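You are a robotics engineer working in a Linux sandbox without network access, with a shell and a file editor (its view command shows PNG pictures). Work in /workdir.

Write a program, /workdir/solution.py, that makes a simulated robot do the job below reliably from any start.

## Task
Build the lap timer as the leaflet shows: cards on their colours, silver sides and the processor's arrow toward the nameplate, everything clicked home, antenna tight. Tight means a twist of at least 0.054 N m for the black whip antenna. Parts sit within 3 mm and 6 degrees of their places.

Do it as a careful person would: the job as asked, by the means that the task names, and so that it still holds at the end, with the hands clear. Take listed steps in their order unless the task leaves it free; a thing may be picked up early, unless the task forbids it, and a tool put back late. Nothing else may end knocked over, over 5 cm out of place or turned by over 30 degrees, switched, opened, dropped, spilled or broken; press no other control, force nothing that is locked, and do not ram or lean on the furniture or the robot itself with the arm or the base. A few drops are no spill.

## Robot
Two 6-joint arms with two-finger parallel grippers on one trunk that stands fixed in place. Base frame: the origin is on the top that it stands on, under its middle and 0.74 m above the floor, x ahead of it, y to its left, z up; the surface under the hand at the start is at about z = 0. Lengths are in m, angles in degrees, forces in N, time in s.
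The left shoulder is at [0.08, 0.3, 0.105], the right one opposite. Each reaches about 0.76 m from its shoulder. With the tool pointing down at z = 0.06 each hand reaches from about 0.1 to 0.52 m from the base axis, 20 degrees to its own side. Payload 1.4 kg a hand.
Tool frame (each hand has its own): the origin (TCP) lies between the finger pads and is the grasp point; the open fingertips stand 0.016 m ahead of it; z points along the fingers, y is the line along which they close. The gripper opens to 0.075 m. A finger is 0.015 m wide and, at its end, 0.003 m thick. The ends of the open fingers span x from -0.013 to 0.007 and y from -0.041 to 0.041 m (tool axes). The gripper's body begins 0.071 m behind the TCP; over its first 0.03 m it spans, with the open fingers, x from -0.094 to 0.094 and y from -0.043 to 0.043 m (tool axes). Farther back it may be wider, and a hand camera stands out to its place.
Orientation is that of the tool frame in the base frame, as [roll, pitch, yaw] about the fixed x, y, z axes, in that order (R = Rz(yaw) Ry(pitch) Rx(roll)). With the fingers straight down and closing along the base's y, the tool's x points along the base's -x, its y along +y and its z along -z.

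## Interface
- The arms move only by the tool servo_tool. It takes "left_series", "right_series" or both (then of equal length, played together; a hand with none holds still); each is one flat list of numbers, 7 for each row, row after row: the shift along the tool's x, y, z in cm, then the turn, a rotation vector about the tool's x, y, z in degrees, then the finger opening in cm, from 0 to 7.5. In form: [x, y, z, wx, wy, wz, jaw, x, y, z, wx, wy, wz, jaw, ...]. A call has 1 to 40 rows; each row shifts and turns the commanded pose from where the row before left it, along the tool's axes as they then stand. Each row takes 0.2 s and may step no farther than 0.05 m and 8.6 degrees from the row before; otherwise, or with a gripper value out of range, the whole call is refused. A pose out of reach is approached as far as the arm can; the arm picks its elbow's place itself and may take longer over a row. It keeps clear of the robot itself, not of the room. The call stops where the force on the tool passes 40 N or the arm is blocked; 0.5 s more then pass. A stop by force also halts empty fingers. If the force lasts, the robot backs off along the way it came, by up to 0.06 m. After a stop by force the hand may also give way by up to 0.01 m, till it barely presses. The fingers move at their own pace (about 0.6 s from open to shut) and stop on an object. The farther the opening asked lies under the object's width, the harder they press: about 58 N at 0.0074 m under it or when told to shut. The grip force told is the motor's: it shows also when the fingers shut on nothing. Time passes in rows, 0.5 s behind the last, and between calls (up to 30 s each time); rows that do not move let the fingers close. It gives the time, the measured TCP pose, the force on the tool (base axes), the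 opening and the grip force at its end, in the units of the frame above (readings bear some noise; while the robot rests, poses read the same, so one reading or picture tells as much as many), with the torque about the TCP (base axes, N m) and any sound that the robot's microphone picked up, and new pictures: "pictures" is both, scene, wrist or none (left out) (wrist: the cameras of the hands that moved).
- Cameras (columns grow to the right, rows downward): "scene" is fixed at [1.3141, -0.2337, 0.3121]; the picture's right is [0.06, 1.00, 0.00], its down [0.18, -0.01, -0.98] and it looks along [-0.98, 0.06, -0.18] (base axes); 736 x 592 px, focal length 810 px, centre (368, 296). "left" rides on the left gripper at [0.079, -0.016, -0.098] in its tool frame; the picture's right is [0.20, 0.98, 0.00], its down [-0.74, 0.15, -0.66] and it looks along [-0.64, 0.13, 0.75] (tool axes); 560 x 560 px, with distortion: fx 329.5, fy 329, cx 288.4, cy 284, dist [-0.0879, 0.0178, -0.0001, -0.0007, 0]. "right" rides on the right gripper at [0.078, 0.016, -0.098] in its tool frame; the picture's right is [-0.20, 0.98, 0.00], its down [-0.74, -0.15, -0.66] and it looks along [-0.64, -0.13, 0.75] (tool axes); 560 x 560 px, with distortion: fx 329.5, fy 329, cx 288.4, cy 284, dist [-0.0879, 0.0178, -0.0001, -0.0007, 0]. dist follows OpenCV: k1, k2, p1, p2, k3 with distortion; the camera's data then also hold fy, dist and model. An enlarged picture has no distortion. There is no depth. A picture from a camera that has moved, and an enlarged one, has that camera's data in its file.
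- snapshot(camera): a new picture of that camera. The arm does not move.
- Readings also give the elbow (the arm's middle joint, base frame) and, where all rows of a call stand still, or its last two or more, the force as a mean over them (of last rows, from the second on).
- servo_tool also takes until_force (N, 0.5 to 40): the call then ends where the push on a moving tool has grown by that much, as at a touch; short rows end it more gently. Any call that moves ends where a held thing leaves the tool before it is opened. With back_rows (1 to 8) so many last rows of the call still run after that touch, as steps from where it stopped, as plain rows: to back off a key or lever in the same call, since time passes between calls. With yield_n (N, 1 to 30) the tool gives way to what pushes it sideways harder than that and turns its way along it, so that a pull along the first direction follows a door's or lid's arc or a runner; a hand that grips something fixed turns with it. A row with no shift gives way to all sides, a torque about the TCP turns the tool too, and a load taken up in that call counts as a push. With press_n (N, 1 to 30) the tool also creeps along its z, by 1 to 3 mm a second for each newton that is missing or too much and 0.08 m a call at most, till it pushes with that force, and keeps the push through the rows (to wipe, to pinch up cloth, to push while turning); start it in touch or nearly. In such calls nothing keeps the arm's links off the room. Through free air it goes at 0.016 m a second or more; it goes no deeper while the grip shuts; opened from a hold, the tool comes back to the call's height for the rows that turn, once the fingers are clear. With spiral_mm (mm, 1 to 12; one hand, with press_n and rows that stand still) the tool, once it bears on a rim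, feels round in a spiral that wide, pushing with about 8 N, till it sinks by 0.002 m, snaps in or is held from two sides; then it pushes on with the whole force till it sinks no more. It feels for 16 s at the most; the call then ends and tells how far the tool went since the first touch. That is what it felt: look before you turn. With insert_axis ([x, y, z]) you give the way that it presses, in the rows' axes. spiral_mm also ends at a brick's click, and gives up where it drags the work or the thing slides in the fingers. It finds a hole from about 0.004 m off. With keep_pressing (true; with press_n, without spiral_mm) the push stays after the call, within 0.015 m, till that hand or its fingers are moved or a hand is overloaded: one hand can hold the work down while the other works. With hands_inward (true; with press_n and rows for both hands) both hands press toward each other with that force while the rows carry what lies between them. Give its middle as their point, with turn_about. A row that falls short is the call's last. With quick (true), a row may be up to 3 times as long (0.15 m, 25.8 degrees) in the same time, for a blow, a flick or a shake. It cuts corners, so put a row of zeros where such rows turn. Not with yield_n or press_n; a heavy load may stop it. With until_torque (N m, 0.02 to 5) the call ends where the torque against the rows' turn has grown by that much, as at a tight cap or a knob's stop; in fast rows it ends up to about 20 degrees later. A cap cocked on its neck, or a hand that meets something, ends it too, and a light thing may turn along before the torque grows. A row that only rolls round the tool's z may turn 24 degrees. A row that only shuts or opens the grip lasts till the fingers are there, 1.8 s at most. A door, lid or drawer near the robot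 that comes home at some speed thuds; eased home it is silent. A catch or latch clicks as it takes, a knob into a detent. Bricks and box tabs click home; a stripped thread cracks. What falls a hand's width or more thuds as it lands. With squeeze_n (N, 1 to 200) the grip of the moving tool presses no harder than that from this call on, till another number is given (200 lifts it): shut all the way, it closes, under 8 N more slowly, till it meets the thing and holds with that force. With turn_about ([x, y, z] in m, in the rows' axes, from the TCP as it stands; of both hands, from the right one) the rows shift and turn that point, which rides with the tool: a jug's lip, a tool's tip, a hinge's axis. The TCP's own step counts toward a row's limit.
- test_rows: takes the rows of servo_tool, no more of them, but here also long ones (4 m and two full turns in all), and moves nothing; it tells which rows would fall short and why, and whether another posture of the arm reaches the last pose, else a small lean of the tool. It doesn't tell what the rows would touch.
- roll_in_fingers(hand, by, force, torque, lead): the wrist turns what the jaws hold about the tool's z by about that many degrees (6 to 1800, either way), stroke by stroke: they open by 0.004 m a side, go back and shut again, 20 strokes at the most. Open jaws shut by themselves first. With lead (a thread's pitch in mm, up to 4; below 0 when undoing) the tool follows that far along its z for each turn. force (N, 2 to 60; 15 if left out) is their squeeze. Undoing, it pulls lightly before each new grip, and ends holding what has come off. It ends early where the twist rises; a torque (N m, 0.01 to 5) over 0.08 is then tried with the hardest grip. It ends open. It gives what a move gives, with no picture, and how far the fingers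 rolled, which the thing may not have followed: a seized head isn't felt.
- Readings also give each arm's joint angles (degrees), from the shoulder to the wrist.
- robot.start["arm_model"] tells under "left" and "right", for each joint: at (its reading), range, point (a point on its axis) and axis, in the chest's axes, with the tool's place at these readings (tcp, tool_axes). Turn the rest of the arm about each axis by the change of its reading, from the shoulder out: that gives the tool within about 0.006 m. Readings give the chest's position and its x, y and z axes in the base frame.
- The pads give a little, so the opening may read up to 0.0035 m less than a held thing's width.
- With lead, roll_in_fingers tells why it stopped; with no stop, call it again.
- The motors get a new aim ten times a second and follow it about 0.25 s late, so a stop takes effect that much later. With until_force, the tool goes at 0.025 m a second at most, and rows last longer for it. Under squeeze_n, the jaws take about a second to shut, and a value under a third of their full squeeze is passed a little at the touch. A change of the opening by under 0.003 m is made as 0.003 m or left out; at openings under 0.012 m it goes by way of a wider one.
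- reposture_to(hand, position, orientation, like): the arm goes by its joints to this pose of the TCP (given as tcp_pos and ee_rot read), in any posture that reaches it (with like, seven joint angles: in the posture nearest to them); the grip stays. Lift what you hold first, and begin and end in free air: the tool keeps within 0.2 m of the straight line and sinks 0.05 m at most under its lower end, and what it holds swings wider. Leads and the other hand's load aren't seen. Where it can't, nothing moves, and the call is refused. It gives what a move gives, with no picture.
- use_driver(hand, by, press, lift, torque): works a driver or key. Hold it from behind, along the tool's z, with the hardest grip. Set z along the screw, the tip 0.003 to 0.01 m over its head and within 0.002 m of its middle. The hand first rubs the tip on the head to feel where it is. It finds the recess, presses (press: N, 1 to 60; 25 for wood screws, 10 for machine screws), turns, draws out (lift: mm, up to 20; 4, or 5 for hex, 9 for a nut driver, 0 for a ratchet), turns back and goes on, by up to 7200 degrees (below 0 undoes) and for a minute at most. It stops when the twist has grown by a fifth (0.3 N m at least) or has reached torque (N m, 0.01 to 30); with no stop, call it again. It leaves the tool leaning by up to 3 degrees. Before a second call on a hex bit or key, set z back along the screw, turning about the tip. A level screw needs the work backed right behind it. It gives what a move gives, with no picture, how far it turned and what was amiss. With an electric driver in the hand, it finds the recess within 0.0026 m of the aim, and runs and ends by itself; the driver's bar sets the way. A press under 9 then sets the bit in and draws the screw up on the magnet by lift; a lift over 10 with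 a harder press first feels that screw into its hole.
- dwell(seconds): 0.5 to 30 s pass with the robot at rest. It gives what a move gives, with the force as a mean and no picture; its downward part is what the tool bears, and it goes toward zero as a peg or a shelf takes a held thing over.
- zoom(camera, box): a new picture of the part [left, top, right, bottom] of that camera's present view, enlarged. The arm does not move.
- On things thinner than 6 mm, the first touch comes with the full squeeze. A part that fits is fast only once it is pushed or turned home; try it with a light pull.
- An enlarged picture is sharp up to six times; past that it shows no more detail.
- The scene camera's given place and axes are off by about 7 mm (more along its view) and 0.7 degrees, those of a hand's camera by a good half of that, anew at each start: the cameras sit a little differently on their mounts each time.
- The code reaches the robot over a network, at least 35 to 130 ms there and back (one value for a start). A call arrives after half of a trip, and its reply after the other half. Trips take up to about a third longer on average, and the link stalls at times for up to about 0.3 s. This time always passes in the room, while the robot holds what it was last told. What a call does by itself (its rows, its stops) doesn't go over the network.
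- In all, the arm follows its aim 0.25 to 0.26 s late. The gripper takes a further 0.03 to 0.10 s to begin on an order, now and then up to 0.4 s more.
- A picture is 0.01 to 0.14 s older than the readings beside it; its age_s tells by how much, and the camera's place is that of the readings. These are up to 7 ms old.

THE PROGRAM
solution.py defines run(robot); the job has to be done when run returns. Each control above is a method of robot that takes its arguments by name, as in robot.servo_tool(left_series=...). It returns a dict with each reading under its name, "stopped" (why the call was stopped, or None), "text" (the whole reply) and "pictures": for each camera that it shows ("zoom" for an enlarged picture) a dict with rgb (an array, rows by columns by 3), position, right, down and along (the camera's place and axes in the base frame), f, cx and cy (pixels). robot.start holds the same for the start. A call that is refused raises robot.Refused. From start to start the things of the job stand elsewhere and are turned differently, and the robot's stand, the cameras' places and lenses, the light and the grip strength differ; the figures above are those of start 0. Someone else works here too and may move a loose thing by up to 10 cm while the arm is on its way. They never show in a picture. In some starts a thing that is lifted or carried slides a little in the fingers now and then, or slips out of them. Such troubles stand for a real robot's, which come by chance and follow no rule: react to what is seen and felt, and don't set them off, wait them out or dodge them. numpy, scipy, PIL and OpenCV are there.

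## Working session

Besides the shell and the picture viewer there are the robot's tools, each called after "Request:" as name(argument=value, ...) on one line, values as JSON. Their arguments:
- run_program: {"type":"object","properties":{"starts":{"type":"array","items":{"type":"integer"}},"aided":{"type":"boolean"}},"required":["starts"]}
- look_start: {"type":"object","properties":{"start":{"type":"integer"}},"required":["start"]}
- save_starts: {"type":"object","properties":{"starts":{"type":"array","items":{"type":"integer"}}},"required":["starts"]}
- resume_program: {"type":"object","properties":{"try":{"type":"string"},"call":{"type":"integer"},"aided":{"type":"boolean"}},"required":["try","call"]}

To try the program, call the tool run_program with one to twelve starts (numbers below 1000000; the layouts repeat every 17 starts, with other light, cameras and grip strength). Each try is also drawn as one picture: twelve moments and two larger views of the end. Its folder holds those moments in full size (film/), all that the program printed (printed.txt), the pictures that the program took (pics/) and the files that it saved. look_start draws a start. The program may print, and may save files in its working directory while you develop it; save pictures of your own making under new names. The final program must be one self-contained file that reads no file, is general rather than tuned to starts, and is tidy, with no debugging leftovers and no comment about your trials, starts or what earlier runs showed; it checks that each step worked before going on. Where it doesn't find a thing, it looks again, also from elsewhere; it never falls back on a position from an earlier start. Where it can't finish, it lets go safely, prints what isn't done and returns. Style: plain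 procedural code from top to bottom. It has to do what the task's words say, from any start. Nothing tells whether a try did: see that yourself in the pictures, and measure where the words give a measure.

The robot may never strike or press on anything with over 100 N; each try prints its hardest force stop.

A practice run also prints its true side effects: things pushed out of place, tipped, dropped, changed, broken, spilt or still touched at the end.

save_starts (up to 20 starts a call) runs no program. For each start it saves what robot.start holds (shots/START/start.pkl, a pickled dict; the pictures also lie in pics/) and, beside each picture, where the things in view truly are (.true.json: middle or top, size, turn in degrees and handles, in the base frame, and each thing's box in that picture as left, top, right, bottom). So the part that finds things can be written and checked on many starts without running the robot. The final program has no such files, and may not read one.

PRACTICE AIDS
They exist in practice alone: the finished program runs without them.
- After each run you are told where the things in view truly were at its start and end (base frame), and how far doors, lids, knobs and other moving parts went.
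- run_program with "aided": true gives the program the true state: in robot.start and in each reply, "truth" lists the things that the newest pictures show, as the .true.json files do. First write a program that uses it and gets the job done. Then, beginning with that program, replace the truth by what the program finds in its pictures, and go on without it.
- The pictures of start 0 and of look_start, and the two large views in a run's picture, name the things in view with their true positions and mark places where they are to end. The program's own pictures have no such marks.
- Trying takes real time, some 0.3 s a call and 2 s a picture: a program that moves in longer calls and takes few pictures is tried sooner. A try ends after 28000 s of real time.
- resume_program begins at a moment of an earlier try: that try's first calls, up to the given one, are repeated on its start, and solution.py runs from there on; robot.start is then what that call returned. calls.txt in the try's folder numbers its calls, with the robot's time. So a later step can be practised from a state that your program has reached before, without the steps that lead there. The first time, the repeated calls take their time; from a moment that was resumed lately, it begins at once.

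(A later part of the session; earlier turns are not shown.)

```bash
cd /workdir/src; cat c_motion.py d_plan.py
```

```text
# --------------------------------------------------------------------------------------- moving

RISES = np.array([(0, -up - near, near, 0, 0, 0) for up, near in
                  ((0, 0), (6, 0), (13, 0), (24, 0), (4, 12), (13, 12), (6, 28), (20, 28))])


def carried(w):
    return next(iter(riders(w, 'hand')), None)


def send(w, rows, **options):
    """Plays rows; raises where the arm runs into something or the fingers lose what they hold."""
    for first in range(0, len(rows), 40):
        w.reply = w.robot.servo_tool(right_series=np.round(rows[first:first + 40], 4).ravel().tolist(), **options)
        move, w.reading = twist(inv(w.reading) @ read_pose(w.reply)), read_pose(w.reply)
        w.clicked |= 'snap' in w.reply.get('heard', '')
        w.drift = max(w.drift, min(1, w.drift + 4 * norm(move[:3]) + norm(move[3:]) / 60))
        if w.width and w.reply['right_finger_gap'] < 0.6 * w.width:
            name, w.width = carried(w), 0
            if name:
                assign(w, name, 'table', level(pose_of(w, name)))
                w.lost.add(name)
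            raise RuntimeError('the fingers have lost their hold')
        if w.reply['stopped'] and not {'until_force', 'until_torque'} & set(options):
            raise RuntimeError(w.reply['stopped'])


def rows_along(w, path, step):
    """The rows that take the tool along some true poses, in steps of at most this length."""
    readings, rows = corrected(np.array(path), inv(w.error)), []
    for a, b in zip(readings, readings[1:]):
        move = twist(inv(a) @ b)
        count = 1 + int(max(norm(move[:3]) / step, norm(move[3:]) / min(8.3, 400 * step)))
        marks = [untwist(move * i / count) for i in range(count + 1)]
        rows += [[*twist(inv(c) @ d) * (100, 100, 100, 1, 1, 1), 100 * w.jaw] for c, d in zip(marks, marks[1:])]
    return rows


def line(w, T, step=0.012):
    send(w, rows_along(w, [tool_pose(w), T, T], step))


def stand_still(w, count, **options):
    send(w, [[0, 0, 0, 0, 0, 0, 100 * w.jaw]] * count, **options)


def set_jaw(w, opening):
    w.jaw = min(opening, 0.075)
    stand_still(w, 1)


def arm_balls(w, q):
    """Forearm, hand and load as balls, at the joint angles q."""
    tool = tool_at(q)
    balls = [forearm_balls(q), hand_balls(tool, w.jaw)]
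    if carried(w):
        points = grid(SHAPES[carried(w)], 0.03)
        balls.append(placed(tool @ w.local[carried(w)], np.c_[points, np.zeros(len(points))]))
    return np.concatenate(balls, -2)


def travel(w, T):
    """Goes to a pose through free air, rising and drawing in on the way as far as the things around ask."""
    start, goal = joints(tool_pose(w)), joints(T)
    routes = np.array([(start, start + a, goal + b, goal) for a in RISES for b in RISES])
    marks = np.r_[np.arange(0, 1, 1 / 6), np.arange(1, 2, 1 / 18), np.linspace(2, 3, 7)]
    blend = np.maximum(0, 1 - np.abs(marks[:, None] - np.arange(4)))
    balls = arm_balls(w, blend @ routes)
    gaps = np.minimum(clearance(balls, surroundings(w, carried(w)), 0.04), headroom(balls))
    lengths = norm(np.diff(balls[..., :3], axis=1), axis=-1).max(-1)
    toll = 1 + 60 * (1 - gaps / 0.04)**2 + 500 * (gaps < 0.005)
    best = np.argmin((lengths * (toll[:, 1:] + toll[:, :-1])).sum(1))
    if gaps[best, 6:].min() < min(0, gaps[best, 0]):
        raise RuntimeError('there is no free way for the hand')
    for a, b in zip(routes[best], routes[best, 1:]):
        if np.abs(b - a).max() > 0.5:
            a = joints(tool_pose(w))
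            path = tool_at(np.linspace(a, b, 2 + int(np.abs(b - a).max() / (4 if carried(w) else 6))))
            send(w, rows_along(w, path, 0.03 if carried(w) else 0.045))
    line(w, T)


def lower(w, T):
    """Sinks gently to a pose or onto what is in the way, and takes back the depth that the arm could not follow."""
    line(w, T, 0.003)
    line(w, shift(z=max(0, tool_pose(w)[2, 3] - T[2, 3])) @ tool_pose(w), 0.005)


def let_go(w):
    """Opens the fingers a little and draws them back."""
    w.width = 0
    set_jaw(w, max(w.jaw, w.reply['right_finger_gap'] + 0.014 * (w.jaw == 0)))
    line(w, within_reach(tool_pose(w) @ shift(z=-0.018)), 0.008)
    line(w, within_reach(shift(z=0.012) @ tool_pose(w) @ shift(z=-0.012)))


# ------------------------------------------------------------------------------------ searching

LOOKOUTS = np.array([shift(*SHOULDER[:2]) @ spin(Z, bearing) @ shift(out, 0, up) @ downward(0, lean)
                     for out, up, lean, bearings in ((0.2, 0.18, 14, (-25, 15, 50, 80)), (0.3, 0.27, 33, (70, 40, 10, -25)),
                                                     (0.25, 0.23, 22, (-45, -5, 30, 62)), (0.36, 0.3, 45, (55, 25, -5)),
                                                     (0.16, 0.16, 3, (-20, 20, 60)))
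                     for bearing in bearings])
CELL, MAP_CORNER, MAP_SIZE = 0.005, np.array([-0.1, -0.8]), (220, 260)


def in_sight(w, name):
    seen = apply(inv(tool_pose(w) @ w.mount) @ pose_of(w, name), corners(SHAPES[name])).mean(0)
    across, down = seen[:2] / max(seen[2], 1e-3)
    return abs(across) < 0.8 and -0.8 < down < min(0.4, abs(across) - 0.15)


def look_around(w):
    """Measures the large things in sight anew, and looks for those that are missing."""
    for name in FLAT[::-1]:
        if name not in w.lost and in_sight(w, name):
            look(w, name, 4 * MM)
    view = picture(w)
    for name in [name for name in SHAPES if name in w.lost]:
        view.camera = tool_pose(w) @ w.mount
        if find(w, name, view):
            w.lost.remove(name)
    return view


def search(w):
    """Looks for what is missing, first from near where it last was, then from everywhere else."""
    if not carried(w):
        w.jaw = 0
    last = next((pose_of(w, name) for name in w.lost if name in w.carrier), tool_pose(w))
    aims = apply(LOOKOUTS, np.array([(-0.04, 0, 0.19)]))[:, 0]
    for T in LOOKOUTS[np.argsort(norm(aims[:, :2] - last[:2, 3], axis=1))]:
        travel(w, T)
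        look_around(w)
        if not w.lost:
            return
    raise LookupError('cannot find the ' + ', the '.join(sorted(w.lost)))


def cells(points):
    return np.clip(np.round((points[..., :2] - MAP_CORNER) / CELL), 0, np.array(MAP_SIZE) - 1).astype(np.int32)


def room_map(solids, blocked):
    """For each cell of the table, the distance to the nearest solid or blocked cell; negative within them."""
    taken = blocked.astype(np.uint8)
    for s in solids:
        cv2.fillConvexPoly(taken, cv2.convexHull(cells(s.points)[:, ::-1].copy()), 1)
    return CELL * (ndimage.distance_transform_edt(taken == 0) - ndimage.distance_transform_edt(taken))


def room(distances, poses, name):
    """How far a thing at each of these poses keeps from everything in a room map."""
    points = grid(SHAPES[name], 0.025)
    if name == 'base':
        points = points[points[:, 2] == 0]
    index = cells(apply(poses, points))
    return distances[index[..., 0], index[..., 1]].min(-1)


def survey(w):
    """Finds all things, and marks where the table ends or something unknown lies on it."""
    w.jaw, views = 0, []
    for T in LOOKOUTS[:8]:
        travel(w, T)
        views.append(look_around(w))
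    if w.lost:
        search(w)
    points = np.c_[np.indices(MAP_SIZE).reshape(2, -1).T * CELL + MAP_CORNER, np.zeros(np.prod(MAP_SIZE))]
    bare = np.zeros(len(points), bool)
    for view in views:
        view.camera = corrected(view.reading, w.error) @ w.mount
        seen = apply(inv(view.camera), points)
        pixels = project(view, seen)
        inside = np.flatnonzero((seen[:, 2] > 0.05) & ((pixels > 0) & (pixels < len(view.rgb) - 1)).all(1))
        inside = inside[cast(view, backdrop(view, surroundings(w)), pixels[inside])[0] < 0]
        column, row = pixels[inside].astype(int).T
        bare[inside] |= view.maps['light'][row, column] > -0.5
    apart = room_map(surroundings(w), np.zeros(MAP_SIZE)) > 0.02
    w.blocked = ndimage.binary_opening(~bare.reshape(MAP_SIZE) & apart, np.ones((4, 4)))


def inspect(w, name):
    """Measures a thing, after what carries it; raises if it is not there."""
    on_table = w.carrier[name] == 'table'
    if w.carrier[name] in FLAT:
        inspect(w, w.carrier[name])
    if not look(w, name, 5 * MM if on_table else 1.5 * MM) and not look(w, name, 15 * MM if on_table else 6 * MM):
        w.lost.add(name)
        raise RuntimeError(f'the {name} is not where it was')


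# ------------------------------------------------------------------------------------- planning

def lean_of(T):
    return 180 - slant(T)


def straightness(name, tools):
    """From 0 to 1, how well each grasp serves to put a part in.

    The wrist is soft, so a push runs along the line from the wrist to the part: that line should be upright.
    """
    if name == 'antenna':  # it is only stood on its stud with this grasp
        return np.interp(lean_of(tools), (10, 54, 58), (1, 0.6, 0))
    return np.interp(lean_of(tools @ spin(Y, 12.5)), (5, 13, 20, 23), (1, 0.85, 0.3, 0))


def rate(w, name, poses, tools, openings, host='table', rise=0.0):
    """Scores from 0 (impossible) to 1 for holding a thing at some poses with some grasps, and raising it from there."""
    T = poses @ tools
    score = np.clip(np.minimum(slack(T) - 4, slack(shift(z=rise) @ T)) / 8, 0, 1) * (lean_of(T) < 75)
    viable = score > 0
    openings = np.broadcast_to(np.minimum(openings, 0.075), score.shape)[viable]
    approach = [T[viable] @ shift(z=-back) for back in (0, 0.02, 0.045)]
    balls = np.concatenate([forearm_balls(joints(approach[-1])), *(hand_balls(at, openings) for at in approach)], -2)
    near = np.minimum(headroom(balls), clearance(balls, surroundings(w, name), 0.005))
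    far = clearance(balls, surroundings(w, name, host), 0.02)
    score[viable] *= np.clip(np.minimum((near - 0.5 * MM) / 0.004, far / 0.02), 0, 1)
    return score * (1 - lean_of(T) / 150)


def varied(w, scores):
    """Shuffles scores the more, the more often the present part has given trouble, so that other ways get tried."""
    return scores * w.random.uniform(size=scores.shape[-1])**(max(0, w.troubles - 1) / 4)


def fits_around(w, name, tools, openings):
    """Which grasps keep the open fingers clear of the thing itself."""
    return clearance(hand_balls(tools, np.minimum(openings, 0.075)), assembly(w, name), 0.005) > MM


def taking_scores(w, name):
    """How well each grasp takes a part from where it is; one across its narrow side holds it truest."""
    p = PARTS[name]
    return (rate(w, name, pose_of(w, name), p.grasps, p.widths + p.spare, w.carrier[name], 0.012)
            * fits_around(w, name, p.grasps, p.widths + p.spare) * np.where(p.widths == p.widths.min(), 1, 0.7))


def seating_scores(w, name, tools, widths):
    """How well each grasp puts a part into the base, for each way in which it may sit there."""
    p = PARTS[name]
    seats = (pose_of(w, 'base') @ p.seats)[:, None]
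    scores = rate(w, name, seats, tools, widths + 0.014, 'base', 0.045 if name == 'cover' else 0.015)
    return scores * straightness(name, tools)


def loose_parts(w):
    return [name for name in riders(w, 'table') if name in PARTS]


def stops(w, name):
    """Free places on the table where a part could be set down for a new grip, and how roomy each is."""
    count, rests = 6000, PARTS[name].rests
    out = w.random.uniform(0.2, 0.6, count)
    poses = (shift(*SHOULDER[:2]) @ spin(Z, w.random.uniform(-40, 70, count)) @ shift(out)
             @ spin(Z, w.random.uniform(0, 360, count)) @ rests[w.random.integers(len(rests), size=count)])
    poses = shift(z=-apply(poses, corners(SHAPES[name]))[..., 2].min(-1)) @ poses
    space = room(room_map(surroundings(w, name) + w.lane, w.blocked), poses, name)
    scores = np.interp(space, (0.008, 0.035, 0.08), (0, 0.8, 1)) * np.clip(1 - 2 * (out - 0.4), 0, 1)
    for other in set(loose_parts(w)) - {name}:
        scores *= np.interp(norm((poses - pose_of(w, other))[:, :2, 3], axis=1), (0.08, 0.18), (0.3, 1))
    best = np.argsort(-scores, kind='stable')[:200]
    return poses[best], scores[best]


def plan_move(w, name, to_base):
    """Chooses a grasp on a part, and where to take it: into the base, or to a stop on the way there.

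    Returns the grasp, the part's width in it, the thing that is to carry the part, and its pose on that.
    """
    p = PARTS[name]
    if carried(w):
        tools, widths = np.r_[p.grasps, [inv(w.local[name])]], np.r_[p.widths, w.width]
        taking = np.arange(len(tools)) == len(p.grasps)
    else:
        tools, widths, taking = p.grasps, p.widths, varied(w, taking_scores(w, name))
    goals, scores = [('base', seat) for seat in p.seats], seating_scores(w, name, tools, widths) * to_base
    if (scores * taking).max() < 0.35 * taking.max():
        poses, space = stops(w, name)
        goals += [('table', T) for T in poses]
        at_stop = rate(w, name, poses[:, None], tools, widths + p.spare, rise=0.012) * space[:, None]
        if name in STANDS:
            stand, x, z = STANDS[name]
            slots = shift(x * MM, 0, z * MM) @ spin(Z, (0, 180))
            goals += [(stand, T) for T in slots]
            at_stop = np.r_[at_stop, rate(w, name, pose_of(w, stand) @ slots[:, None], tools, widths + p.spare, stand, 0.015)]
        regrip = at_stop * fits_around(w, name, tools, widths + p.spare)
        worth = np.maximum(scores.max(0), 0.01 * straightness(name, tools))
        for _ in range(3):
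            onward = at_stop * 0.5 * (regrip * worth).max(1, keepdims=True)
            worth = np.maximum(worth, onward.max(0))
        scores = np.r_[scores, onward]
    goal, grasp = np.unravel_index(np.argmax(scores * taking), scores.shape)
    if not scores[goal, grasp] * taking[grasp] > 0:
        raise RuntimeError(f'no way to move the {name}')
    return tools[grasp], widths[grasp], *goals[goal]


def screwing_poses(base):
    """The tool's poses along one stroke that turns the antenna."""
    hold = base @ PARTS['antenna'].seats[0] @ shift(z=0.067)
    return shift(*hold[:3, 3]) @ downward(polar(hold)[1]) @ spin(Z, np.arange(-96, 97, 8))


def without(w, *names):
    """A copy of what is known, to try things out in, with some parts left out."""
    carrier = {name: carrier for name, carrier in w.carrier.items() if name not in names}
    return SimpleNamespace(**{**vars(w), 'carrier': carrier, 'local': dict(w.local)})


def hindrance(w, name):
    """The loose part that keeps the hand from taking this one, if there is any."""
    score = taking_scores(w, name).max()
    for other in loose_parts(w):
        if other != name and score < 0.3 and taking_scores(without(w, other), name).max() > 2 * score + 0.1:
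            return other
    return None


def offers(w, names):
    """For the parts to be put in, the scores of the grasps by which they can be taken off their stands."""
    trial, taking = without(w, *loose_parts(w), carried(w)), {}
    for name in names:
        taking[name] = np.zeros(len(PARTS[name].grasps))
        if w.carrier[name] in ('card stand', 'parts stand'):
            taking[name] = taking_scores(trial, name) * np.maximum(0, 1 - lean_of(PARTS[name].grasps) / 60)
            del trial.carrier[name]
    return taking


def ease_of_work(w, taking, base):
    """From 0 to 1, how well the hardest of the parts on offer could be put in with the base at this pose."""
    trial, ease = without(w, *loose_parts(w), carried(w)), 1
    trial.local['base'] = base
    for name in taking:
        p = PARTS[name]
        scores = seating_scores(trial, name, p.grasps, p.widths).max(0)
        trial.carrier[name], trial.local[name] = 'base', p.seats[0]
        ease = min(ease, scores.max())
        if taking[name].max() > 0:
            ease = min(ease, (scores * taking[name]).max() / taking[name].max())
        if name == 'antenna':
            ease = min(ease, rate(trial, name, np.eye(4), screwing_poses(base), 0.04, 'base').min())
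        if ease < 0.1:
            break
    return ease


def plan_slide(w, names):
    """The cheapest way for the base over the table to a place where the parts named can be put in."""
    start = pose_of(w, 'base')
    shape = (41, 41, 24)
    i, j, k = np.indices(shape).reshape(3, -1)
    first = np.ravel_multi_index((28, 24, 0), shape)
    poses = shift(0.02 * (i - i[first]), 0.02 * (j - j[first])) @ start @ spin(Z, 15 * k)
    firm = room(room_map(surroundings(w, 'base', *loose_parts(w)), w.blocked), poses, 'base')
    toll = 1 + 30 * np.clip(1 - firm / 0.035, 0, 1)**2 + 1000 * (firm < 0.008) + 200 * np.maximum(0, polar(poses)[0] - 0.52)
    for name in loose_parts(w):
        toll += 8 * (room(room_map(moved(pose_of(w, name), SHAPES[name]), np.zeros(MAP_SIZE)), poses, 'base') < 0.025)
    graph = sparse.csr_matrix((len(poses), len(poses)))
    for di, dj, dk in ((1, 0, 0), (0, 1, 0), (1, 1, 0), (1, -1, 0), (0, 0, 1)):
        here = np.flatnonzero((i + di < shape[0]) & (j + dj < shape[1]) & (j + dj >= 0))
        there = np.ravel_multi_index((i[here] + di, j[here] + dj, k[here] + dk), shape, mode='wrap')
        graph += sparse.csr_matrix((0.01 * norm([di, dj, 1.5 * dk]) * (toll[here] + toll[there]), (here, there)), graph.shape)
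    cost, previous = dijkstra(graph, directed=False, indices=first, return_predecessors=True)
    cost += 0.05 * toll
    for name in names:
        out, bearing = polar(poses @ PARTS[name].seats[0])
        cost += np.where((out > 0.2) & (out < (0.35 if name in ('cover', 'antenna') else 0.39)) & (bearing > -35), 0, np.inf)
    taking, node, least = offers(w, names), None, np.inf
    for candidate in np.argsort(cost)[:300]:
        if cost[candidate] >= least:
            break
        ease = ease_of_work(w, taking, poses[candidate])
        total = cost[candidate] + 3 * max(0, 0.85 - ease) + 10 * max(0, 0.5 - ease)
        if ease > 0.1 and total < least:
            node, least, w.ease = candidate, total, min(ease, 0.55)
    if node is None:
        raise RuntimeError('no place for the base within reach')
    nodes = [node]
    while nodes[-1] != first:
        nodes.append(previous[nodes[-1]])
    return poses[nodes[::-1]]


def slide_merits(w, path):
    """The merit of each grasp on the base for sliding it up to each pose of a path."""
    pinches = np.c_[(BASE_GRASPS @ shift(z=0.012))[:, :3, 3], np.zeros(len(BASE_GRASPS))]
    usable = clearance(pinches[:, None], assembly(w, 'base'), 0.01) < MM
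    usable &= fits_around(w, 'base', BASE_GRASPS, BASE_WIDTHS + 0.016)
    scores = np.minimum.accumulate(rate(w, 'base', path[:, None], BASE_GRASPS, BASE_WIDTHS + 0.016) * usable)
    return np.arange(len(path))[:, None] * scores**0.7 * (1 - 4 * norm(pinches[:, :2], axis=1))
```

```bash
cd /workdir/src; cat e_steps.py
```

```text
# ---------------------------------------------------------------------------------------- steps

def around(T, radius):
    """The corners of a level square about a pose."""
    return T[:3, 3] + radius * np.array(list(product((-1, 1), (-1, 1), (0,))))


def close_in(w, name, grasp, width, focus=None):
    """Centres the open fingers on a thing by sight, and shuts them."""
    for attempt in range(5):
        line(w, pose_of(w, name) @ grasp, 0.008)
        if not look(w, name, focus=focus):
            inspect(w, name)
        miss = np.abs(twist(inv(pose_of(w, name) @ grasp) @ tool_pose(w)))
        if miss[Y] < 0.8 * MM and miss[:3].max() < 1.5 * MM and miss[3:].max() < 2:
            break
    else:
        if miss[:3].max() > 2.5 * MM:
            raise RuntimeError(f'cannot centre the fingers on the {name}')
    set_jaw(w, 0)
    if not width - 0.004 < w.reply['right_finger_gap'] < width + 0.003:
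        raise RuntimeError(f'the fingers have not closed on the {name} as they should')
    w.width = width


def grip(w, name, grasp, width, spare):
    w.jaw = min(width + spare, 0.075)
    travel(w, within_reach(pose_of(w, name) @ grasp @ shift(z=-0.045)))
    inspect(w, name)
    if not rate(w, name, pose_of(w, name), grasp[None], w.jaw, w.carrier[name])[0] > 0:
        raise RuntimeError(f'the {name} needs another grasp')
    line(w, within_reach(pose_of(w, name) @ grasp @ shift(z=-0.022)))
    focus = around(grasp @ shift(z=0.012), 0.04) if name == 'base' else None
    if not look(w, name, focus=focus):
        inspect(w, name)
    close_in(w, name, grasp, width, focus)


def measure_load(w):
    """Measures how the carried part sits in the fingers."""
    if not any(look(w, carried(w), doubt) for doubt in (1.5 * MM, 5 * MM, 12 * MM)):
        raise RuntimeError(f'cannot see how the {carried(w)} sits in the fingers')


def lift(w, name):
    T = pose_of(w, name)
    assign(w, name, 'hand', T)
    line(w, within_reach(shift(z=0.016) @ tool_pose(w)), 0.004)
    line(w, within_reach(shift(z=0.04 if name == 'cover' and T[2, 3] > 0.01 else 0.015) @ tool_pose(w)), 0.008)
    measure_load(w)


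def press_home(w, name):
    """Pushes the carried part into its socket, harder and harder, until it clicks."""
    down = (-tool_pose(w)[2, :3]).round(3).tolist()
    for force in (4, 10, 16, 22, 27, 30, 30):
        if not w.clicked:
            stand_still(w, 8, press_n=force, insert_axis=down)
    stand_still(w, 8, press_n=1, insert_axis=down)
    if not w.clicked:
        raise RuntimeError(f'the {name} has not clicked')
    w.fast.add(name)


def put(w, name, host, seat):
    """Sets the carried part down on the table or on a stand, or puts it into the base."""
    def hand_for(height):
        return shift(z=height) @ pose_of(w, host) @ seat @ inv(w.local[name])

    travel(w, within_reach(hand_for(0.03 if host == 'table' else 0.057)))
    if host == 'table':
        measure_load(w)
        line(w, hand_for(0.01), 0.006)
        lower(w, hand_for(-0.008))
    else:
        inspect(w, host)
        measure_load(w)
        if slack(hand_for(0)) < 2:
            raise RuntimeError(f'the {name} cannot go in with this grasp')
        entry = PARTS[name].entry
        for height in (0.035, *(entry + np.array([10, 5, 4, 3, 2.5, 2.5, 2.5]) * MM)):
            line(w, within_reach(hand_for(height)), 0.008)
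            sight = np.r_[apply(pose_of(w, host), around(seat, 0.09 if name == 'cover' else 0.04)),
                          apply(pose_of(w, name), corners(SHAPES[name]))]
            view = picture(w, sight, 0.005)
            if not measure(w, view, host, 1 * MM):
                inspect(w, host)
            if not measure(w, view, name, 1.5 * MM):
                measure_load(w)
            miss = np.abs(twist(inv(pose_of(w, host) @ seat) @ pose_of(w, name)))
            if miss[:2].max() < 0.5 * MM and miss[Z] < entry + 0.006 and miss[3:].max() < 1.3:
                break
        else:
            if miss[:2].max() > 1.2 * MM:
                raise RuntimeError(f'cannot line the {name} up')
        if host == 'base' and name != 'antenna':
            w.clicked = False
            line(w, hand_for(entry - 0.004), 0.003)
            press_home(w, name)
        else:
            lower(w, hand_for(entry - 0.004 if host == 'base' else -0.003))
    w.carrier[name], w.local[name] = host, seat
    let_go(w)
    if name not in w.fast:
        inspect(w, name)


def pull_cover(w):
    """Draws the cover nearer with the shut fingertips on its top, where it is too far off for a grip."""
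    def touch():
        cover = pose_of(w, 'cover')
        outward = shift(*cover[:2, 3], 0.0525) @ spin(Z, polar(cover)[1])
        options = np.array([outward @ shift(-near) @ downward(0, lean) @ spin(Z, roll) @ shift(z=-0.016)
                            for near in np.arange(0.018, 0.06, 0.004) for lean in range(56, 75, 3) for roll in (90, -90)])
        tips = apply(inv(cover) @ options, np.array([(0, 0, 0.016)]))[:, 0]
        balls = hand_balls(shift(z=0.007) @ options, 0)
        free = (np.abs(tips[:, :2]) < (0.068, 0.037)).all(1) & (np.abs(tips[:, :2]) > (0.039, 0.018)).any(1)
        free &= (clearance(balls, surroundings(w), 0.01) > MM) & (headroom(balls) > 0.008)
        best = np.argmax(np.where(free, np.minimum(slack(options), 6), -90))
        if not free[best] or slack(options[best]) < -11:
            raise RuntimeError('the cover is out of reach')
        return options[best]

    def pressing(T):
        q, tip = joints(T), shift(z=0.016)
        lever = (tool_at(q + 0.01 * np.eye(6)) @ tip - tool_at(q) @ tip)[:, 2, 3] / np.radians(0.01)
        return tool_at(q - np.degrees(3.0 * lever / (80, 80, 80, 8, 8, 8)))

    w.jaw = 0
    travel(w, shift(z=0.025) @ touch() @ shift(z=-0.03))
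    inspect(w, 'cover')
    line(w, shift(z=0.014) @ touch())
    inspect(w, 'cover')
    start, out = touch(), polar(pose_of(w, 'cover'))[0]
    line(w, shift(z=0.006) @ start, 0.005)
    inward = spin(Z, polar(start)[1]) @ (-0.06, 0, 0, 0)
    path = shift(*np.linspace((0, 0, 0), inward[:3], 7).T) @ start
    send(w, rows_along(w, [tool_pose(w), *map(pressing, path), path[-1], shift(z=0.03) @ path[-1]], 0.006))
    assign(w, 'cover', 'table', shift(*0.7 * inward[:3]) @ pose_of(w, 'cover'))
    if not look(w, 'cover', 0.02):
        inspect(w, 'cover')
    if polar(pose_of(w, 'cover'))[0] > out - 0.01:
        raise RuntimeError('the cover has not come nearer')


def move_part(w, name, to_base):
    """Takes a part one stage farther: into the base or, where that is not possible yet, to a better place."""
    if not carried(w):
        if hindrance(w, name):
            name, to_base = hindrance(w, name), False
        steep = lean_of(PARTS[name].grasps) < 55 + 5 * w.troubles
        if name == 'cover' and polar(pose_of(w, name))[0] > 0.58 and taking_scores(w, name)[steep].max() < 0.2:
            pull_cover(w)
            return
        grasp, width, _, _ = plan_move(w, name, to_base)
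        grip(w, name, grasp, width, PARTS[name].spare)
        lift(w, name)
    put(w, name, *plan_move(w, name, to_base)[2:])


def slide_base(w, path):
    """Slides the base along as much of a path as one grip on it allows."""
    merit = varied(w, slide_merits(w, path))
    last, best = np.unravel_index(np.argmax(merit), merit.shape)
    if not merit[last, best] > 0:
        raise RuntimeError('no grip on the base lets it be slid')
    grasp = BASE_GRASPS[best]
    grip(w, 'base', grasp, BASE_WIDTHS[best], 0.016)
    if norm((pose_of(w, 'base') - path[0])[:3, 3]) > 0.025:
        raise RuntimeError('the base has been moved')
    hold = inv(pose_of(w, 'base')) @ tool_pose(w)
    start, commanded = tool_pose(w), tool_pose(w)
    try:
        for T in [*path[1:last + 1], path[last]]:
            commanded = commanded @ inv(tool_pose(w)) @ T @ hold
            line(w, T @ hold, 0.008)
    finally:
        assign(w, 'base', 'table', level(tool_pose(w) @ inv(hold)))
    send(w, rows_along(w, [commanded, tool_pose(w)], 0.008))
    let_go(w)
    if not look(w, 'base', 0.015):
        inspect(w, 'base')


def bring_base(w, names):
    """One move toward having the base where the hand can work on it from above: clears its way, or slides it."""
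    path = plan_slide(w, names)
    if len(path) == 1:
        return
    w.lane = [s for T in path for s in moved(T, [block((0, 0), (210, 100), (0, 15), 'hidden')])]
    if not slide_merits(w, path).max() > 0:
        w.lane += moved(path[0], [cone((0, 0), (280, 280), (0, 15), 'hidden')])
    lane = room_map(w.lane, np.zeros(MAP_SIZE))
    in_way = [name for name in loose_parts(w) if room(lane, pose_of(w, name), name) < 0.012]
    if in_way:
        move_part(w, min(in_way, key=lambda name: polar(pose_of(w, name))[0]), False)
    else:
        slide_base(w, path)


def nearest_seat(w, name):
    return min(PARTS[name].seats, key=lambda seat: norm(twist(inv(seat) @ w.local[name])[3:]))


def off_seat(w, name):
    """How a part on the base differs from sitting home: sideways, in height, and in angle."""
    miss = np.abs(twist(inv(nearest_seat(w, name)) @ w.local[name]))
    return norm(miss[:2]), miss[Z], miss[3:5 if name == 'antenna' else 6].max()


def sits_home(w, name):
    """Tells by sight whether a part sits in its place."""
    seat = w.local[name] = nearest_seat(w, name)
    inspect(w, 'base')
    seen = look(w, name, 1.5 * MM)
    sideways, height, angle = off_seat(w, name)
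    w.local[name] = seat
    return seen and sideways < 2.5 * MM and height < 2 * MM and angle < 5


def confirm(w, name):
    """Makes sure by sight that a part that has clicked is home, if need be from another side."""
    if not sits_home(w, name):
        T = shift(z=0.1) @ pose_of(w, name)
        travel(w, within_reach(shift(*T[:3, 3]) @ downward(polar(T)[1] + w.random.uniform(-100, 100))))
        raise RuntimeError(f'the {name} does not look to be home')


def screw_home(w):
    """Turns the antenna stroke by stroke until it twice refuses to go on."""
    w.jaw = 0.04
    travel(w, within_reach(shift(z=0.05) @ screwing_poses(pose_of(w, 'base'))[0]))
    inspect(w, 'antenna')
    w.local['antenna'] = shift(z=1.5 * MM) @ nearest_seat(w, 'antenna')
    sight = np.r_[around(w.local['antenna'], 0.045), apply(w.local['antenna'], corners(SHAPES['antenna']))]
    stalls = 0
    for stroke in range(14):
        base = pose_of(w, 'base')
        close_in(w, 'base', inv(base) @ screwing_poses(base)[0], PARTS['antenna'].widths[0], sight)
        poses = screwing_poses(pose_of(w, 'base'))
        send(w, rows_along(w, tool_pose(w) @ inv(poses[0]) @ poses, 0.03), until_torque=0.15)
        stalls = stalls + 1 if w.reply['stopped'] else 0
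        w.width = 0
        set_jaw(w, 0.04)
        if stalls == 2:
            break
        rolled = (heading(poses[0]) - heading(tool_pose(w)) + 20) % 360 - 20
        send(w, rows_along(w, [tool_pose(w), *poses[:max(1, int(rolled / 8))][::-1]], 0.03))
    line(w, within_reach(shift(z=0.06) @ tool_pose(w)))
    if stalls < 2:
        raise RuntimeError('the antenna has not come tight')
    w.fast.add('antenna')


def back_off(w):
    """Gets the hand free after a step has gone wrong."""
    try:
        if tool_pose(w)[2, 3] > 0.15:
            return
        if carried(w):
            line(w, within_reach(shift(z=0.02) @ tool_pose(w)), 0.006)
        else:
            let_go(w)
    except (RuntimeError, w.robot.Refused) as trouble:
        print('while backing off:', trouble)


def install(w, names):
    """Gets the first of the parts named home, one move at a time, as things then stand; tells whether it is."""
    name, w.troubles = names[0], 0
    for _ in range(40):
        w.lane = w.lane if carried(w) else []
        try:
            if w.lost:
                search(w)
            elif carried(w):
                move_part(w, carried(w), carried(w) == name and not w.lane and w.troubles % 3 < 2)
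            elif name in w.fast:
                confirm(w, name)
                return True
            elif ease_of_work(w, offers(w, names), pose_of(w, 'base')) < w.ease * (0.4 if riders(w, 'base') else 0.75):
                bring_base(w, names)
            elif w.carrier[name] != 'base' or off_seat(w, name)[0] > 3 * MM or off_seat(w, name)[2] > 15:
                move_part(w, name, True)
            else:
                screw_home(w)
        except (RuntimeError, w.robot.Refused) as trouble:
            print(f'{name}: {trouble}')
            back_off(w)
            w.troubles += 1
            if w.troubles == 12:
                break
            if w.troubles % 4 == 0 and w.carrier[name] == 'table':
                w.lost.add(name)
    return False


def withdraw(w):
    """Sets down whatever is still in the fingers and takes the hand away from the work."""
    for attempt in range(5):
        try:
            if carried(w) and attempt < 2:
                move_part(w, carried(w), False)
            elif carried(w):
                send(w, rows_along(w, [tool_pose(w), shift(z=-tool_pose(w)[2, 3]) @ tool_pose(w)], 0.005), until_force=8)
                assign(w, carried(w), 'table', pose_of(w, carried(w)))
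                let_go(w)
            travel(w, LOOKOUTS[0])
            return
        except (RuntimeError, w.robot.Refused) as trouble:
            print('while withdrawing:', trouble)
            back_off(w)


def run(robot):
    lens = robot.start['pictures']['right']
    w = SimpleNamespace(
        robot=robot, reply=robot.start, random=np.random.default_rng(0), lens=lens, white=table_colour(lens['rgb']),
        reading=read_pose(robot.start), first_reading=read_pose(robot.start), clicked=False,
        mount=inv(read_pose(robot.start)) @ camera_pose(lens),  # the camera's pose on the tool
        error=np.eye(4), drift=2.0,  # the error of the arm's readings, and how unsure that is
        jaw=0.075, width=0,  # the opening asked of the fingers, and the width of what they hold
        carrier={name: stand for name, (stand, _, _) in STANDS.items()},  # what each thing rests on
        local={name: shift(x * MM, 0, z * MM) for name, (_, x, z) in STANDS.items()},  # and its pose on that
        lost=set(SHAPES) - set(STANDS), fast=set(), blocked=np.zeros(MAP_SIZE), lane=[], ease=0.55, troubles=0)
    remaining = list(PARTS)
    try:
        set_jaw(w, 0.075)
        calibrate(w)
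        survey(w)
        while remaining and install(w, remaining):
            print(f'The {remaining.pop(0)} is home.')
    except (LookupError, RuntimeError, robot.Refused) as trouble:
        print(trouble)
    withdraw(w)
    print('Not done: ' + ', '.join(remaining) if remaining else 'The lap timer is built.')
```

```bash
cd /workdir/src; sed -n 1,105p b_vision.py; cat dbg.py
```

```text
# --------------------------------------------------------------------------------------- seeing

HUES = {'red': (-2, 13, 0.22), 'orange': (19, 10, 0.3), 'yellow': (47, 14, 0.25), 'green': (130, 28, 0.17),
        'teal': (184, 16, 0.2), 'blue': (220, 15, 0.27), 'purple': (270, 24, 0.22)}  # hue, its leeway, saturation
GREYS = {'black': 0, 'dark': 0.5, 'grey': 2, 'white': 3, 'table': 3}
GOOD_FIT = 0.45


def camera_pose(shot):
    return untwist(twist(frame(shot['position'], np.transpose([shot['right'], shot['down'], shot['along']]))))


def table_colour(rgb):
    pixels = rgb[::4, ::4].reshape(-1, 3).astype(float)
    bright = pixels.mean(1)
    return np.median(pixels[(np.ptp(pixels, axis=1) < 0.3 * bright) & (bright > 0.7 * np.percentile(bright, 97))], 0)


def picture(w, points=None, margin=0.0):
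    """A picture of some points with a margin around them, or of all in view, with a map for each colour.

    'shade' is the map of light once more, for edges of which either side may be the lighter one;
    'tint' is the faint blue-green of the clear cover.
    """
    lens = w.lens
    size = lens['rgb'].shape[0]
    middle, half = np.full(2, size / 2), size / 2
    if points is not None:
        seen = apply(inv(tool_pose(w) @ w.mount), points)
        rays = np.clip(seen[:, :2] / np.maximum(seen[:, 2:], 0.02), -1.1, 1.1)
        r2 = (rays**2).sum(1, keepdims=True)
        pixels = rays * (1 + lens['dist'][0] * r2 + lens['dist'][1] * r2**2) * lens['f'] + (lens['cx'], lens['cy'])
        pixels = np.clip(pixels, 0, size)
        half = np.clip(np.ptp(pixels, axis=0).max() / 2 + 4 + margin / norm(seen.mean(0)) * lens['f'], size / 12, half)
        middle = np.clip((pixels.min(0) + pixels.max(0)) / 2, half, size - half)
    shot = w.robot.zoom(camera='right', box=[int(edge) for edge in (*(middle - half), *(middle + half))])['pictures']['zoom']
    w.reading = camera_pose(shot) @ inv(camera_pose(lens)) @ w.first_reading
    rgb = cv2.GaussianBlur((shot['rgb'] * w.white.mean() / w.white).astype(np.float32), (0, 0), 0.7)
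    hue = cv2.cvtColor(rgb, cv2.COLOR_RGB2HSV)[..., 0]
    saturation = np.ptp(rgb, axis=2) / (rgb.max(2) + 20)
    maps = {name: np.clip((saturation - least) / 0.1 + 0.5, 0, 1)
            * np.clip((leeway - np.abs((hue - centre + 180) % 360 - 180)) / 5 + 0.5, 0, 1)
            for name, (centre, leeway, least) in HUES.items()}
    maps['light'] = maps['shade'] = np.log((rgb.mean(2) + 10) / np.float32(w.white.mean() + 10))
    tint = np.log((rgb[..., 1] + rgb[..., 2] + 20) / (2 * rgb[..., 0] + 20))
    maps['tint'] = 25 * cv2.GaussianBlur(np.clip(tint, -0.04, 0.12), (0, 0), 1)
    return SimpleNamespace(rgb=rgb, maps=maps, f=shot['f'], centre=np.array([shot['cx'], shot['cy']]),
                           reading=w.reading, camera=tool_pose(w) @ w.mount,
                           hand=moved(inv(w.mount), hand_shape(w.reply['right_finger_gap'])))


def project(view, points):
    return points[..., :2] / points[..., 2:] * view.f + view.centre


def sight_lines(view, pixels):
    return np.c_[(pixels - view.centre) / view.f, np.ones(len(pixels))]


def sample(image, pixels):
    return cv2.remap(image, pixels.astype(np.float32), None, cv2.INTER_LINEAR, borderMode=cv2.BORDER_REPLICATE)


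def cast(view, scene, pixels, see_through=None):
    """Which solid of a scene, given in the camera's frame, shows at each pixel (-1: none), and how far off."""
    rays = sight_lines(view, pixels)
    hit, depth = np.full(len(rays), -1), np.full(len(rays), np.inf)
    for index, s in enumerate(scene):
        along = rays @ s.planes[:, :3].T
        crossing = -s.planes[:, 3] / np.where(along == 0, 1e-12, along)
        enter, leave = np.where(along < 0, crossing, 0).max(1), np.where(along >= 0, crossing, np.inf).min(1)
        nearer = (enter < leave) & (enter < depth) & (s.paint != see_through)
        hit[nearer], depth[nearer] = index, enter[nearer]
    return hit, depth


def backdrop(view, solids):
    """The hand and those of the solids that come into a picture, in the camera's frame."""
    edge = sight_lines(view, np.array([(0, 0), view.rgb.shape[1::-1]]))[:, :2]

    def in_view(p):
        return ((p[:, :2] > edge[0] * p[:, 2:]).any(0) & (p[:, :2] < edge[1] * p[:, 2:]).any(0)).all()

    return [s for s in view.hand + moved(inv(view.camera), solids) if in_view(s.points)]


def contrast(inside, outside):
    """The map in which the edge between two paints shows, and by what factor the step is to be taken."""
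    if inside in ('clear', 'rim'):
        return 'tint', int(outside in GREYS)
    if inside in HUES and inside != outside:
        return inside, 1
    if outside in HUES and inside != outside:
        return outside, -1
    if inside in GREYS and outside in GREYS:
        return 'light', 2 * np.sign(GREYS[inside] - GREYS[outside])
    return 'shade', 2 * (outside != 'hidden')


def outline(view, T, solids, others, step):
    """Points on the edges that a thing at T should show, with their pixels, normals and contrasts."""
    own = moved(inv(view.camera) @ T, solids)
    scene = own + others
    points, normals, owner = [np.zeros((0, 3))], [np.zeros((0, 2))], []
    for index, s in enumerate(own):


# ======================================================================== debugging tail
import pickle, time, os, sys, traceback, builtins
np.set_printoptions(precision=1, suppress=True, linewidth=220)
D = SimpleNamespace(n=0, depth=0, log=open('log.txt', 'w', buffering=1), view=None, fits=[], w=None, truth={}, names=None, k=0, sub=0)
os.makedirs('st', exist_ok=True)
TN = {'base': 'timer base', 'card stand': 'receiver stand', 'parts stand': 'small parts stand', 'leaflet': 'leaflet',
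      'processor': 'purple processor board', 'cover': 'clear cover', 'log stick': 'orange log stick', 'antenna': 'black whip antenna',
      **{c + ' card': c + ' receiver card' for c in SLOTS}}
def L(*a):
    builtins.print('  ' * D.depth + ' '.join(map(str, a)), file=D.log)
def print(*a):
    L('PRINT', *a); builtins.print(f'[{D.n}]', *a)
def tw(T):
    return twist(T) * (1000, 1000, 1000, 1, 1, 1)
def pp(T):
    return f"({T[0,3]*1000:.0f},{T[1,3]*1000:.0f},{T[2,3]*1000:.0f} h{heading(T):.0f} s{slant(T):.0f})"
class Proxy:
    def __init__(s, r):
        s.r, s.start, s.Refused = r, r.start, r.Refused
    def __getattr__(s, name):
        def call(**k):
            D.n += 1; D.sub = 0
            try:
                r = getattr(s.r, name)(**k)
            except s.Refused as e:
                L(f'#{D.n} {name} REFUSED {e}'); raise
            if 'truth' in r:
                t = r['truth']
                D.truth.update(t if isinstance(t, dict) else {x['name']: x for x in t})
            if name == 'servo_tool':
                rows = np.array(k['right_series']).reshape(-1, 7)
                o = {a: b for a, b in k.items() if a != 'right_series'}
                L(f"#{D.n} t{r['time_s']:.0f} {len(rows)}r {rows[:,:6].sum(0)*(10,10,10,1,1,1)} j{rows[-1,6]*10:.0f} {o or ''} -> {pp(read_pose(r))} g{r['right_finger_gap']*1000:.1f} F{np.array(r['right_contact_force'])} Mz{r['right_wrist_torque'][2]:.2f} sl{slack(read_pose(r)):.0f}",
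                  r.get('heard') or '', r['stopped'] or '')
            return r
        return call
def traced(name, show=lambda *a, **k: '', top=False):
    f = globals()[name]
    def g(w, *a, **k):
        D.w = w
        if top and D.depth == 0 and D.names:
            pickle.dump((snapshot(w), D.names, D.truth), open(f's{D.n}.pkl', 'wb'))
        L(f'>{name}', show(w, *a, **k), f'@{D.n}' if top else ''); D.depth += 1; t0 = time.process_time()
        try:
            return f(w, *a, **k)
        except Exception as e:
            if not isinstance(e, (RuntimeError, LookupError)) or isinstance(e, (KeyError, IndexError)):
                L(traceback.format_exc())
            raise
        finally:
            D.depth -= 1
            if name.startswith('plan') and time.process_time() - t0 > 2: L(f'  cpu {time.process_time() - t0:.1f}')
    globals()[name] = g
_fit = fit
def fit(view, T, solids, others, expected, leeway):
    r = _fit(view, T, solids, others, expected, leeway)
    D.fits.append((view, T, solids, others, expected, leeway, *r))
    return r
def overlay(tag):
    if not D.fits: return
    view, T, solids, others, expected, lee, seen, q = max(D.fits, key=lambda f: f[-1])
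    im = np.clip(view.rgb, 0, 255).astype(np.uint8)[..., ::-1].copy()
    for P, col in ((expected, (255, 128, 0)), (seen, (0, 0, 255))):
        e = outline(view, P, solids, others, 7)
        if P is seen and len(e.points):
            off, sh = edge_offsets(view, e, 3); ok = sh & (np.abs(off) < 1.5)
        for i, p in enumerate(e.pixels):
            cv2.circle(im, tuple((p * 16).astype(int)), 14, (0, 255, 0) if P is seen and ok[i] else col, -1, cv2.LINE_AA, 4)
    cv2.putText(im, f'{D.n} {tag} {q:.2f}', (4, 18), 0, 0.6, (255, 0, 255), 2)
    D.sub += 1
    cv2.imwrite(f"v{D.n:04d}_{tag.replace(' ', '')}{D.sub if D.sub > 1 else ''}.jpg", im, [1, 85])
def raw(view):
    return dict(rgb=np.clip(view.rgb, 0, 255).astype(np.uint8), f=view.f, centre=view.centre, reading=view.reading, camera=view.camera)
def vs_truth(w, name):
    t = D.truth.get(TN[name])
    if not t: return ''
    T = pose_of(w, name); ref = 'base' if name != 'base' and 'base' in w.carrier and w.carrier[name] in ('base', 'hand') else None
    pts = corners(SHAPES[name]); c = apply(T, (pts.min(0) + pts.max(0))[None] / 2)[0]
    if ref and TN[ref] in D.truth:
        b = D.truth[TN[ref]]; B = shift(*b['centre'][:2]) @ spin(Z, b['yaw'])
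        tc = apply(inv(B), np.array([t['centre']]))[0]; c = apply(inv(pose_of(w, ref)), c[None])[0]
        return f"| inbase est {c*1000} true {tc*1000} yaw {heading(inv(pose_of(w, ref)) @ T):.1f}/{(t['yaw']-b['yaw']+180)%360-180:.1f} tilt {slant(T):.1f}/{t['tilt']}"
    return f"| err {(c - t['centre'])*1000} yaw {(heading(T)-t['yaw']+180)%360-180:.1f} tilt {slant(T):.1f}/{t['tilt']}"
_measure = measure
def snapshot(w):
    state = {x: y for x, y in vars(w).items() if x != 'robot'}
    state['reply'] = {x: y for x, y in state['reply'].items() if x not in ('pictures', 'truth', 'text')}
    state['lens'] = {**w.lens, 'rgb': np.zeros((560, 1, 1), np.uint8)}; state['blocked'] = w.blocked.astype(bool)
    return state
def measure(w, view, name, doubt):
    D.fits = []; before = inv(tool_pose(w)) @ pose_of(w, name); drift = w.drift
    pickle.dump(({**snapshot(w), 'blocked': None, 'lane': []}, name, doubt, D.truth), open(f"st/{D.n}_{name}.pkl", 'wb'))
    ok = _measure(w, view, name, doubt)
    L(f"#{D.n} look {name} d{doubt*1000:.0f} dr{drift:.2f} q", *(f'{f[-1]:.2f}' for f in D.fits), 'OK' if ok else 'FAIL',
      tw(inv(before) @ inv(tool_pose(w)) @ pose_of(w, name)), vs_truth(w, name))
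    overlay(name)
    return ok
_find = find
def find(w, name, overview):
    D.fits = []; pickle.dump(({**snapshot(w), 'blocked': None, 'lane': []}, name, None, D.truth), open(f"st/{D.n}_f{name}.pkl", 'wb'))
    ok = _find(w, name, overview)
    if D.fits:
        L(f"#{D.n} find {name} q", *(f'{f[-1]:.2f}' for f in D.fits), f'FOUND {pp(pose_of(w, name))} {vs_truth(w, name)}' if ok else '')
        overlay('f' + name)
    return ok
_calibrate = calibrate
def calibrate(w):
    D.fits = []; m = w.mount; _calibrate(w); overlay('cal'); L('calibrate', D.fits[-1][-1], tw(w.mount @ inv(m)))
_plan_move = plan_move
def plan_move(w, name, to_base):
    r = _plan_move(w, name, to_base)
    L(f'grasp {r[0][:3,3]*1000} lean {lean_of(r[0]):.0f} z{r[0][:3,2]*10} w{r[1]*1000:.0f} -> {r[2]} {pp(r[3])}')
    return r
_plan_slide = plan_slide
def plan_slide(w, names):
    r = _plan_slide(w, names); L('slide', len(r), pp(r[0]), pp(r[-1])); return r
_survey = survey
def survey(w):
    _survey(w)
    L('error', tw(w.error), 'blocked', w.blocked.sum())
    cv2.imwrite('map.png', np.dstack([w.blocked * 255, (room_map(surroundings(w), np.zeros(MAP_SIZE)) < 0) * 255, 0 * w.blocked]).astype(np.uint8)[::-1, ::-1])
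_install = install
def install(w, names):
    D.names = list(names)
    if STOP and STOP(w, names): raise LookupError('debug stop')
    return _install(w, names)
for n_ in ('search', 'move_part', 'bring_base', 'screw_home', 'confirm'):
    traced(n_, lambda w, *a: a if a and isinstance(a[0], str) else '', True)
for n_ in ('survey', 'pull_cover', 'slide_base', 'back_off', 'withdraw', 'let_go', 'plan_slide'):
    traced(n_)
for n_ in ('grip', 'close_in', 'lift', 'put', 'plan_move', 'press_home'):
    traced(n_, lambda w, *a: a[0])
traced('travel', lambda w, T: pp(T))
STOP, RESUME = None, None
_run = run
def run(robot):
    robot = Proxy(robot); t0 = time.process_time()
    if not RESUME:
        _run(robot)
    else:
        state, remaining, D.truth = pickle.load(open(f'/workdir/runs/{RESUME[0]}/s{RESUME[1]}.pkl', 'rb'))
        w = SimpleNamespace(**state, robot=robot); D.n = RESUME[1]; w.reply = {**w.reply, **robot.start}
        try:
            while remaining and install(w, remaining):
                print(f'The {remaining.pop(0)} is home.')
        except LookupError as e:
            print(e)
        withdraw(w)
    builtins.print(f'calls {D.n} cpu {time.process_time() - t0:.0f}')
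```

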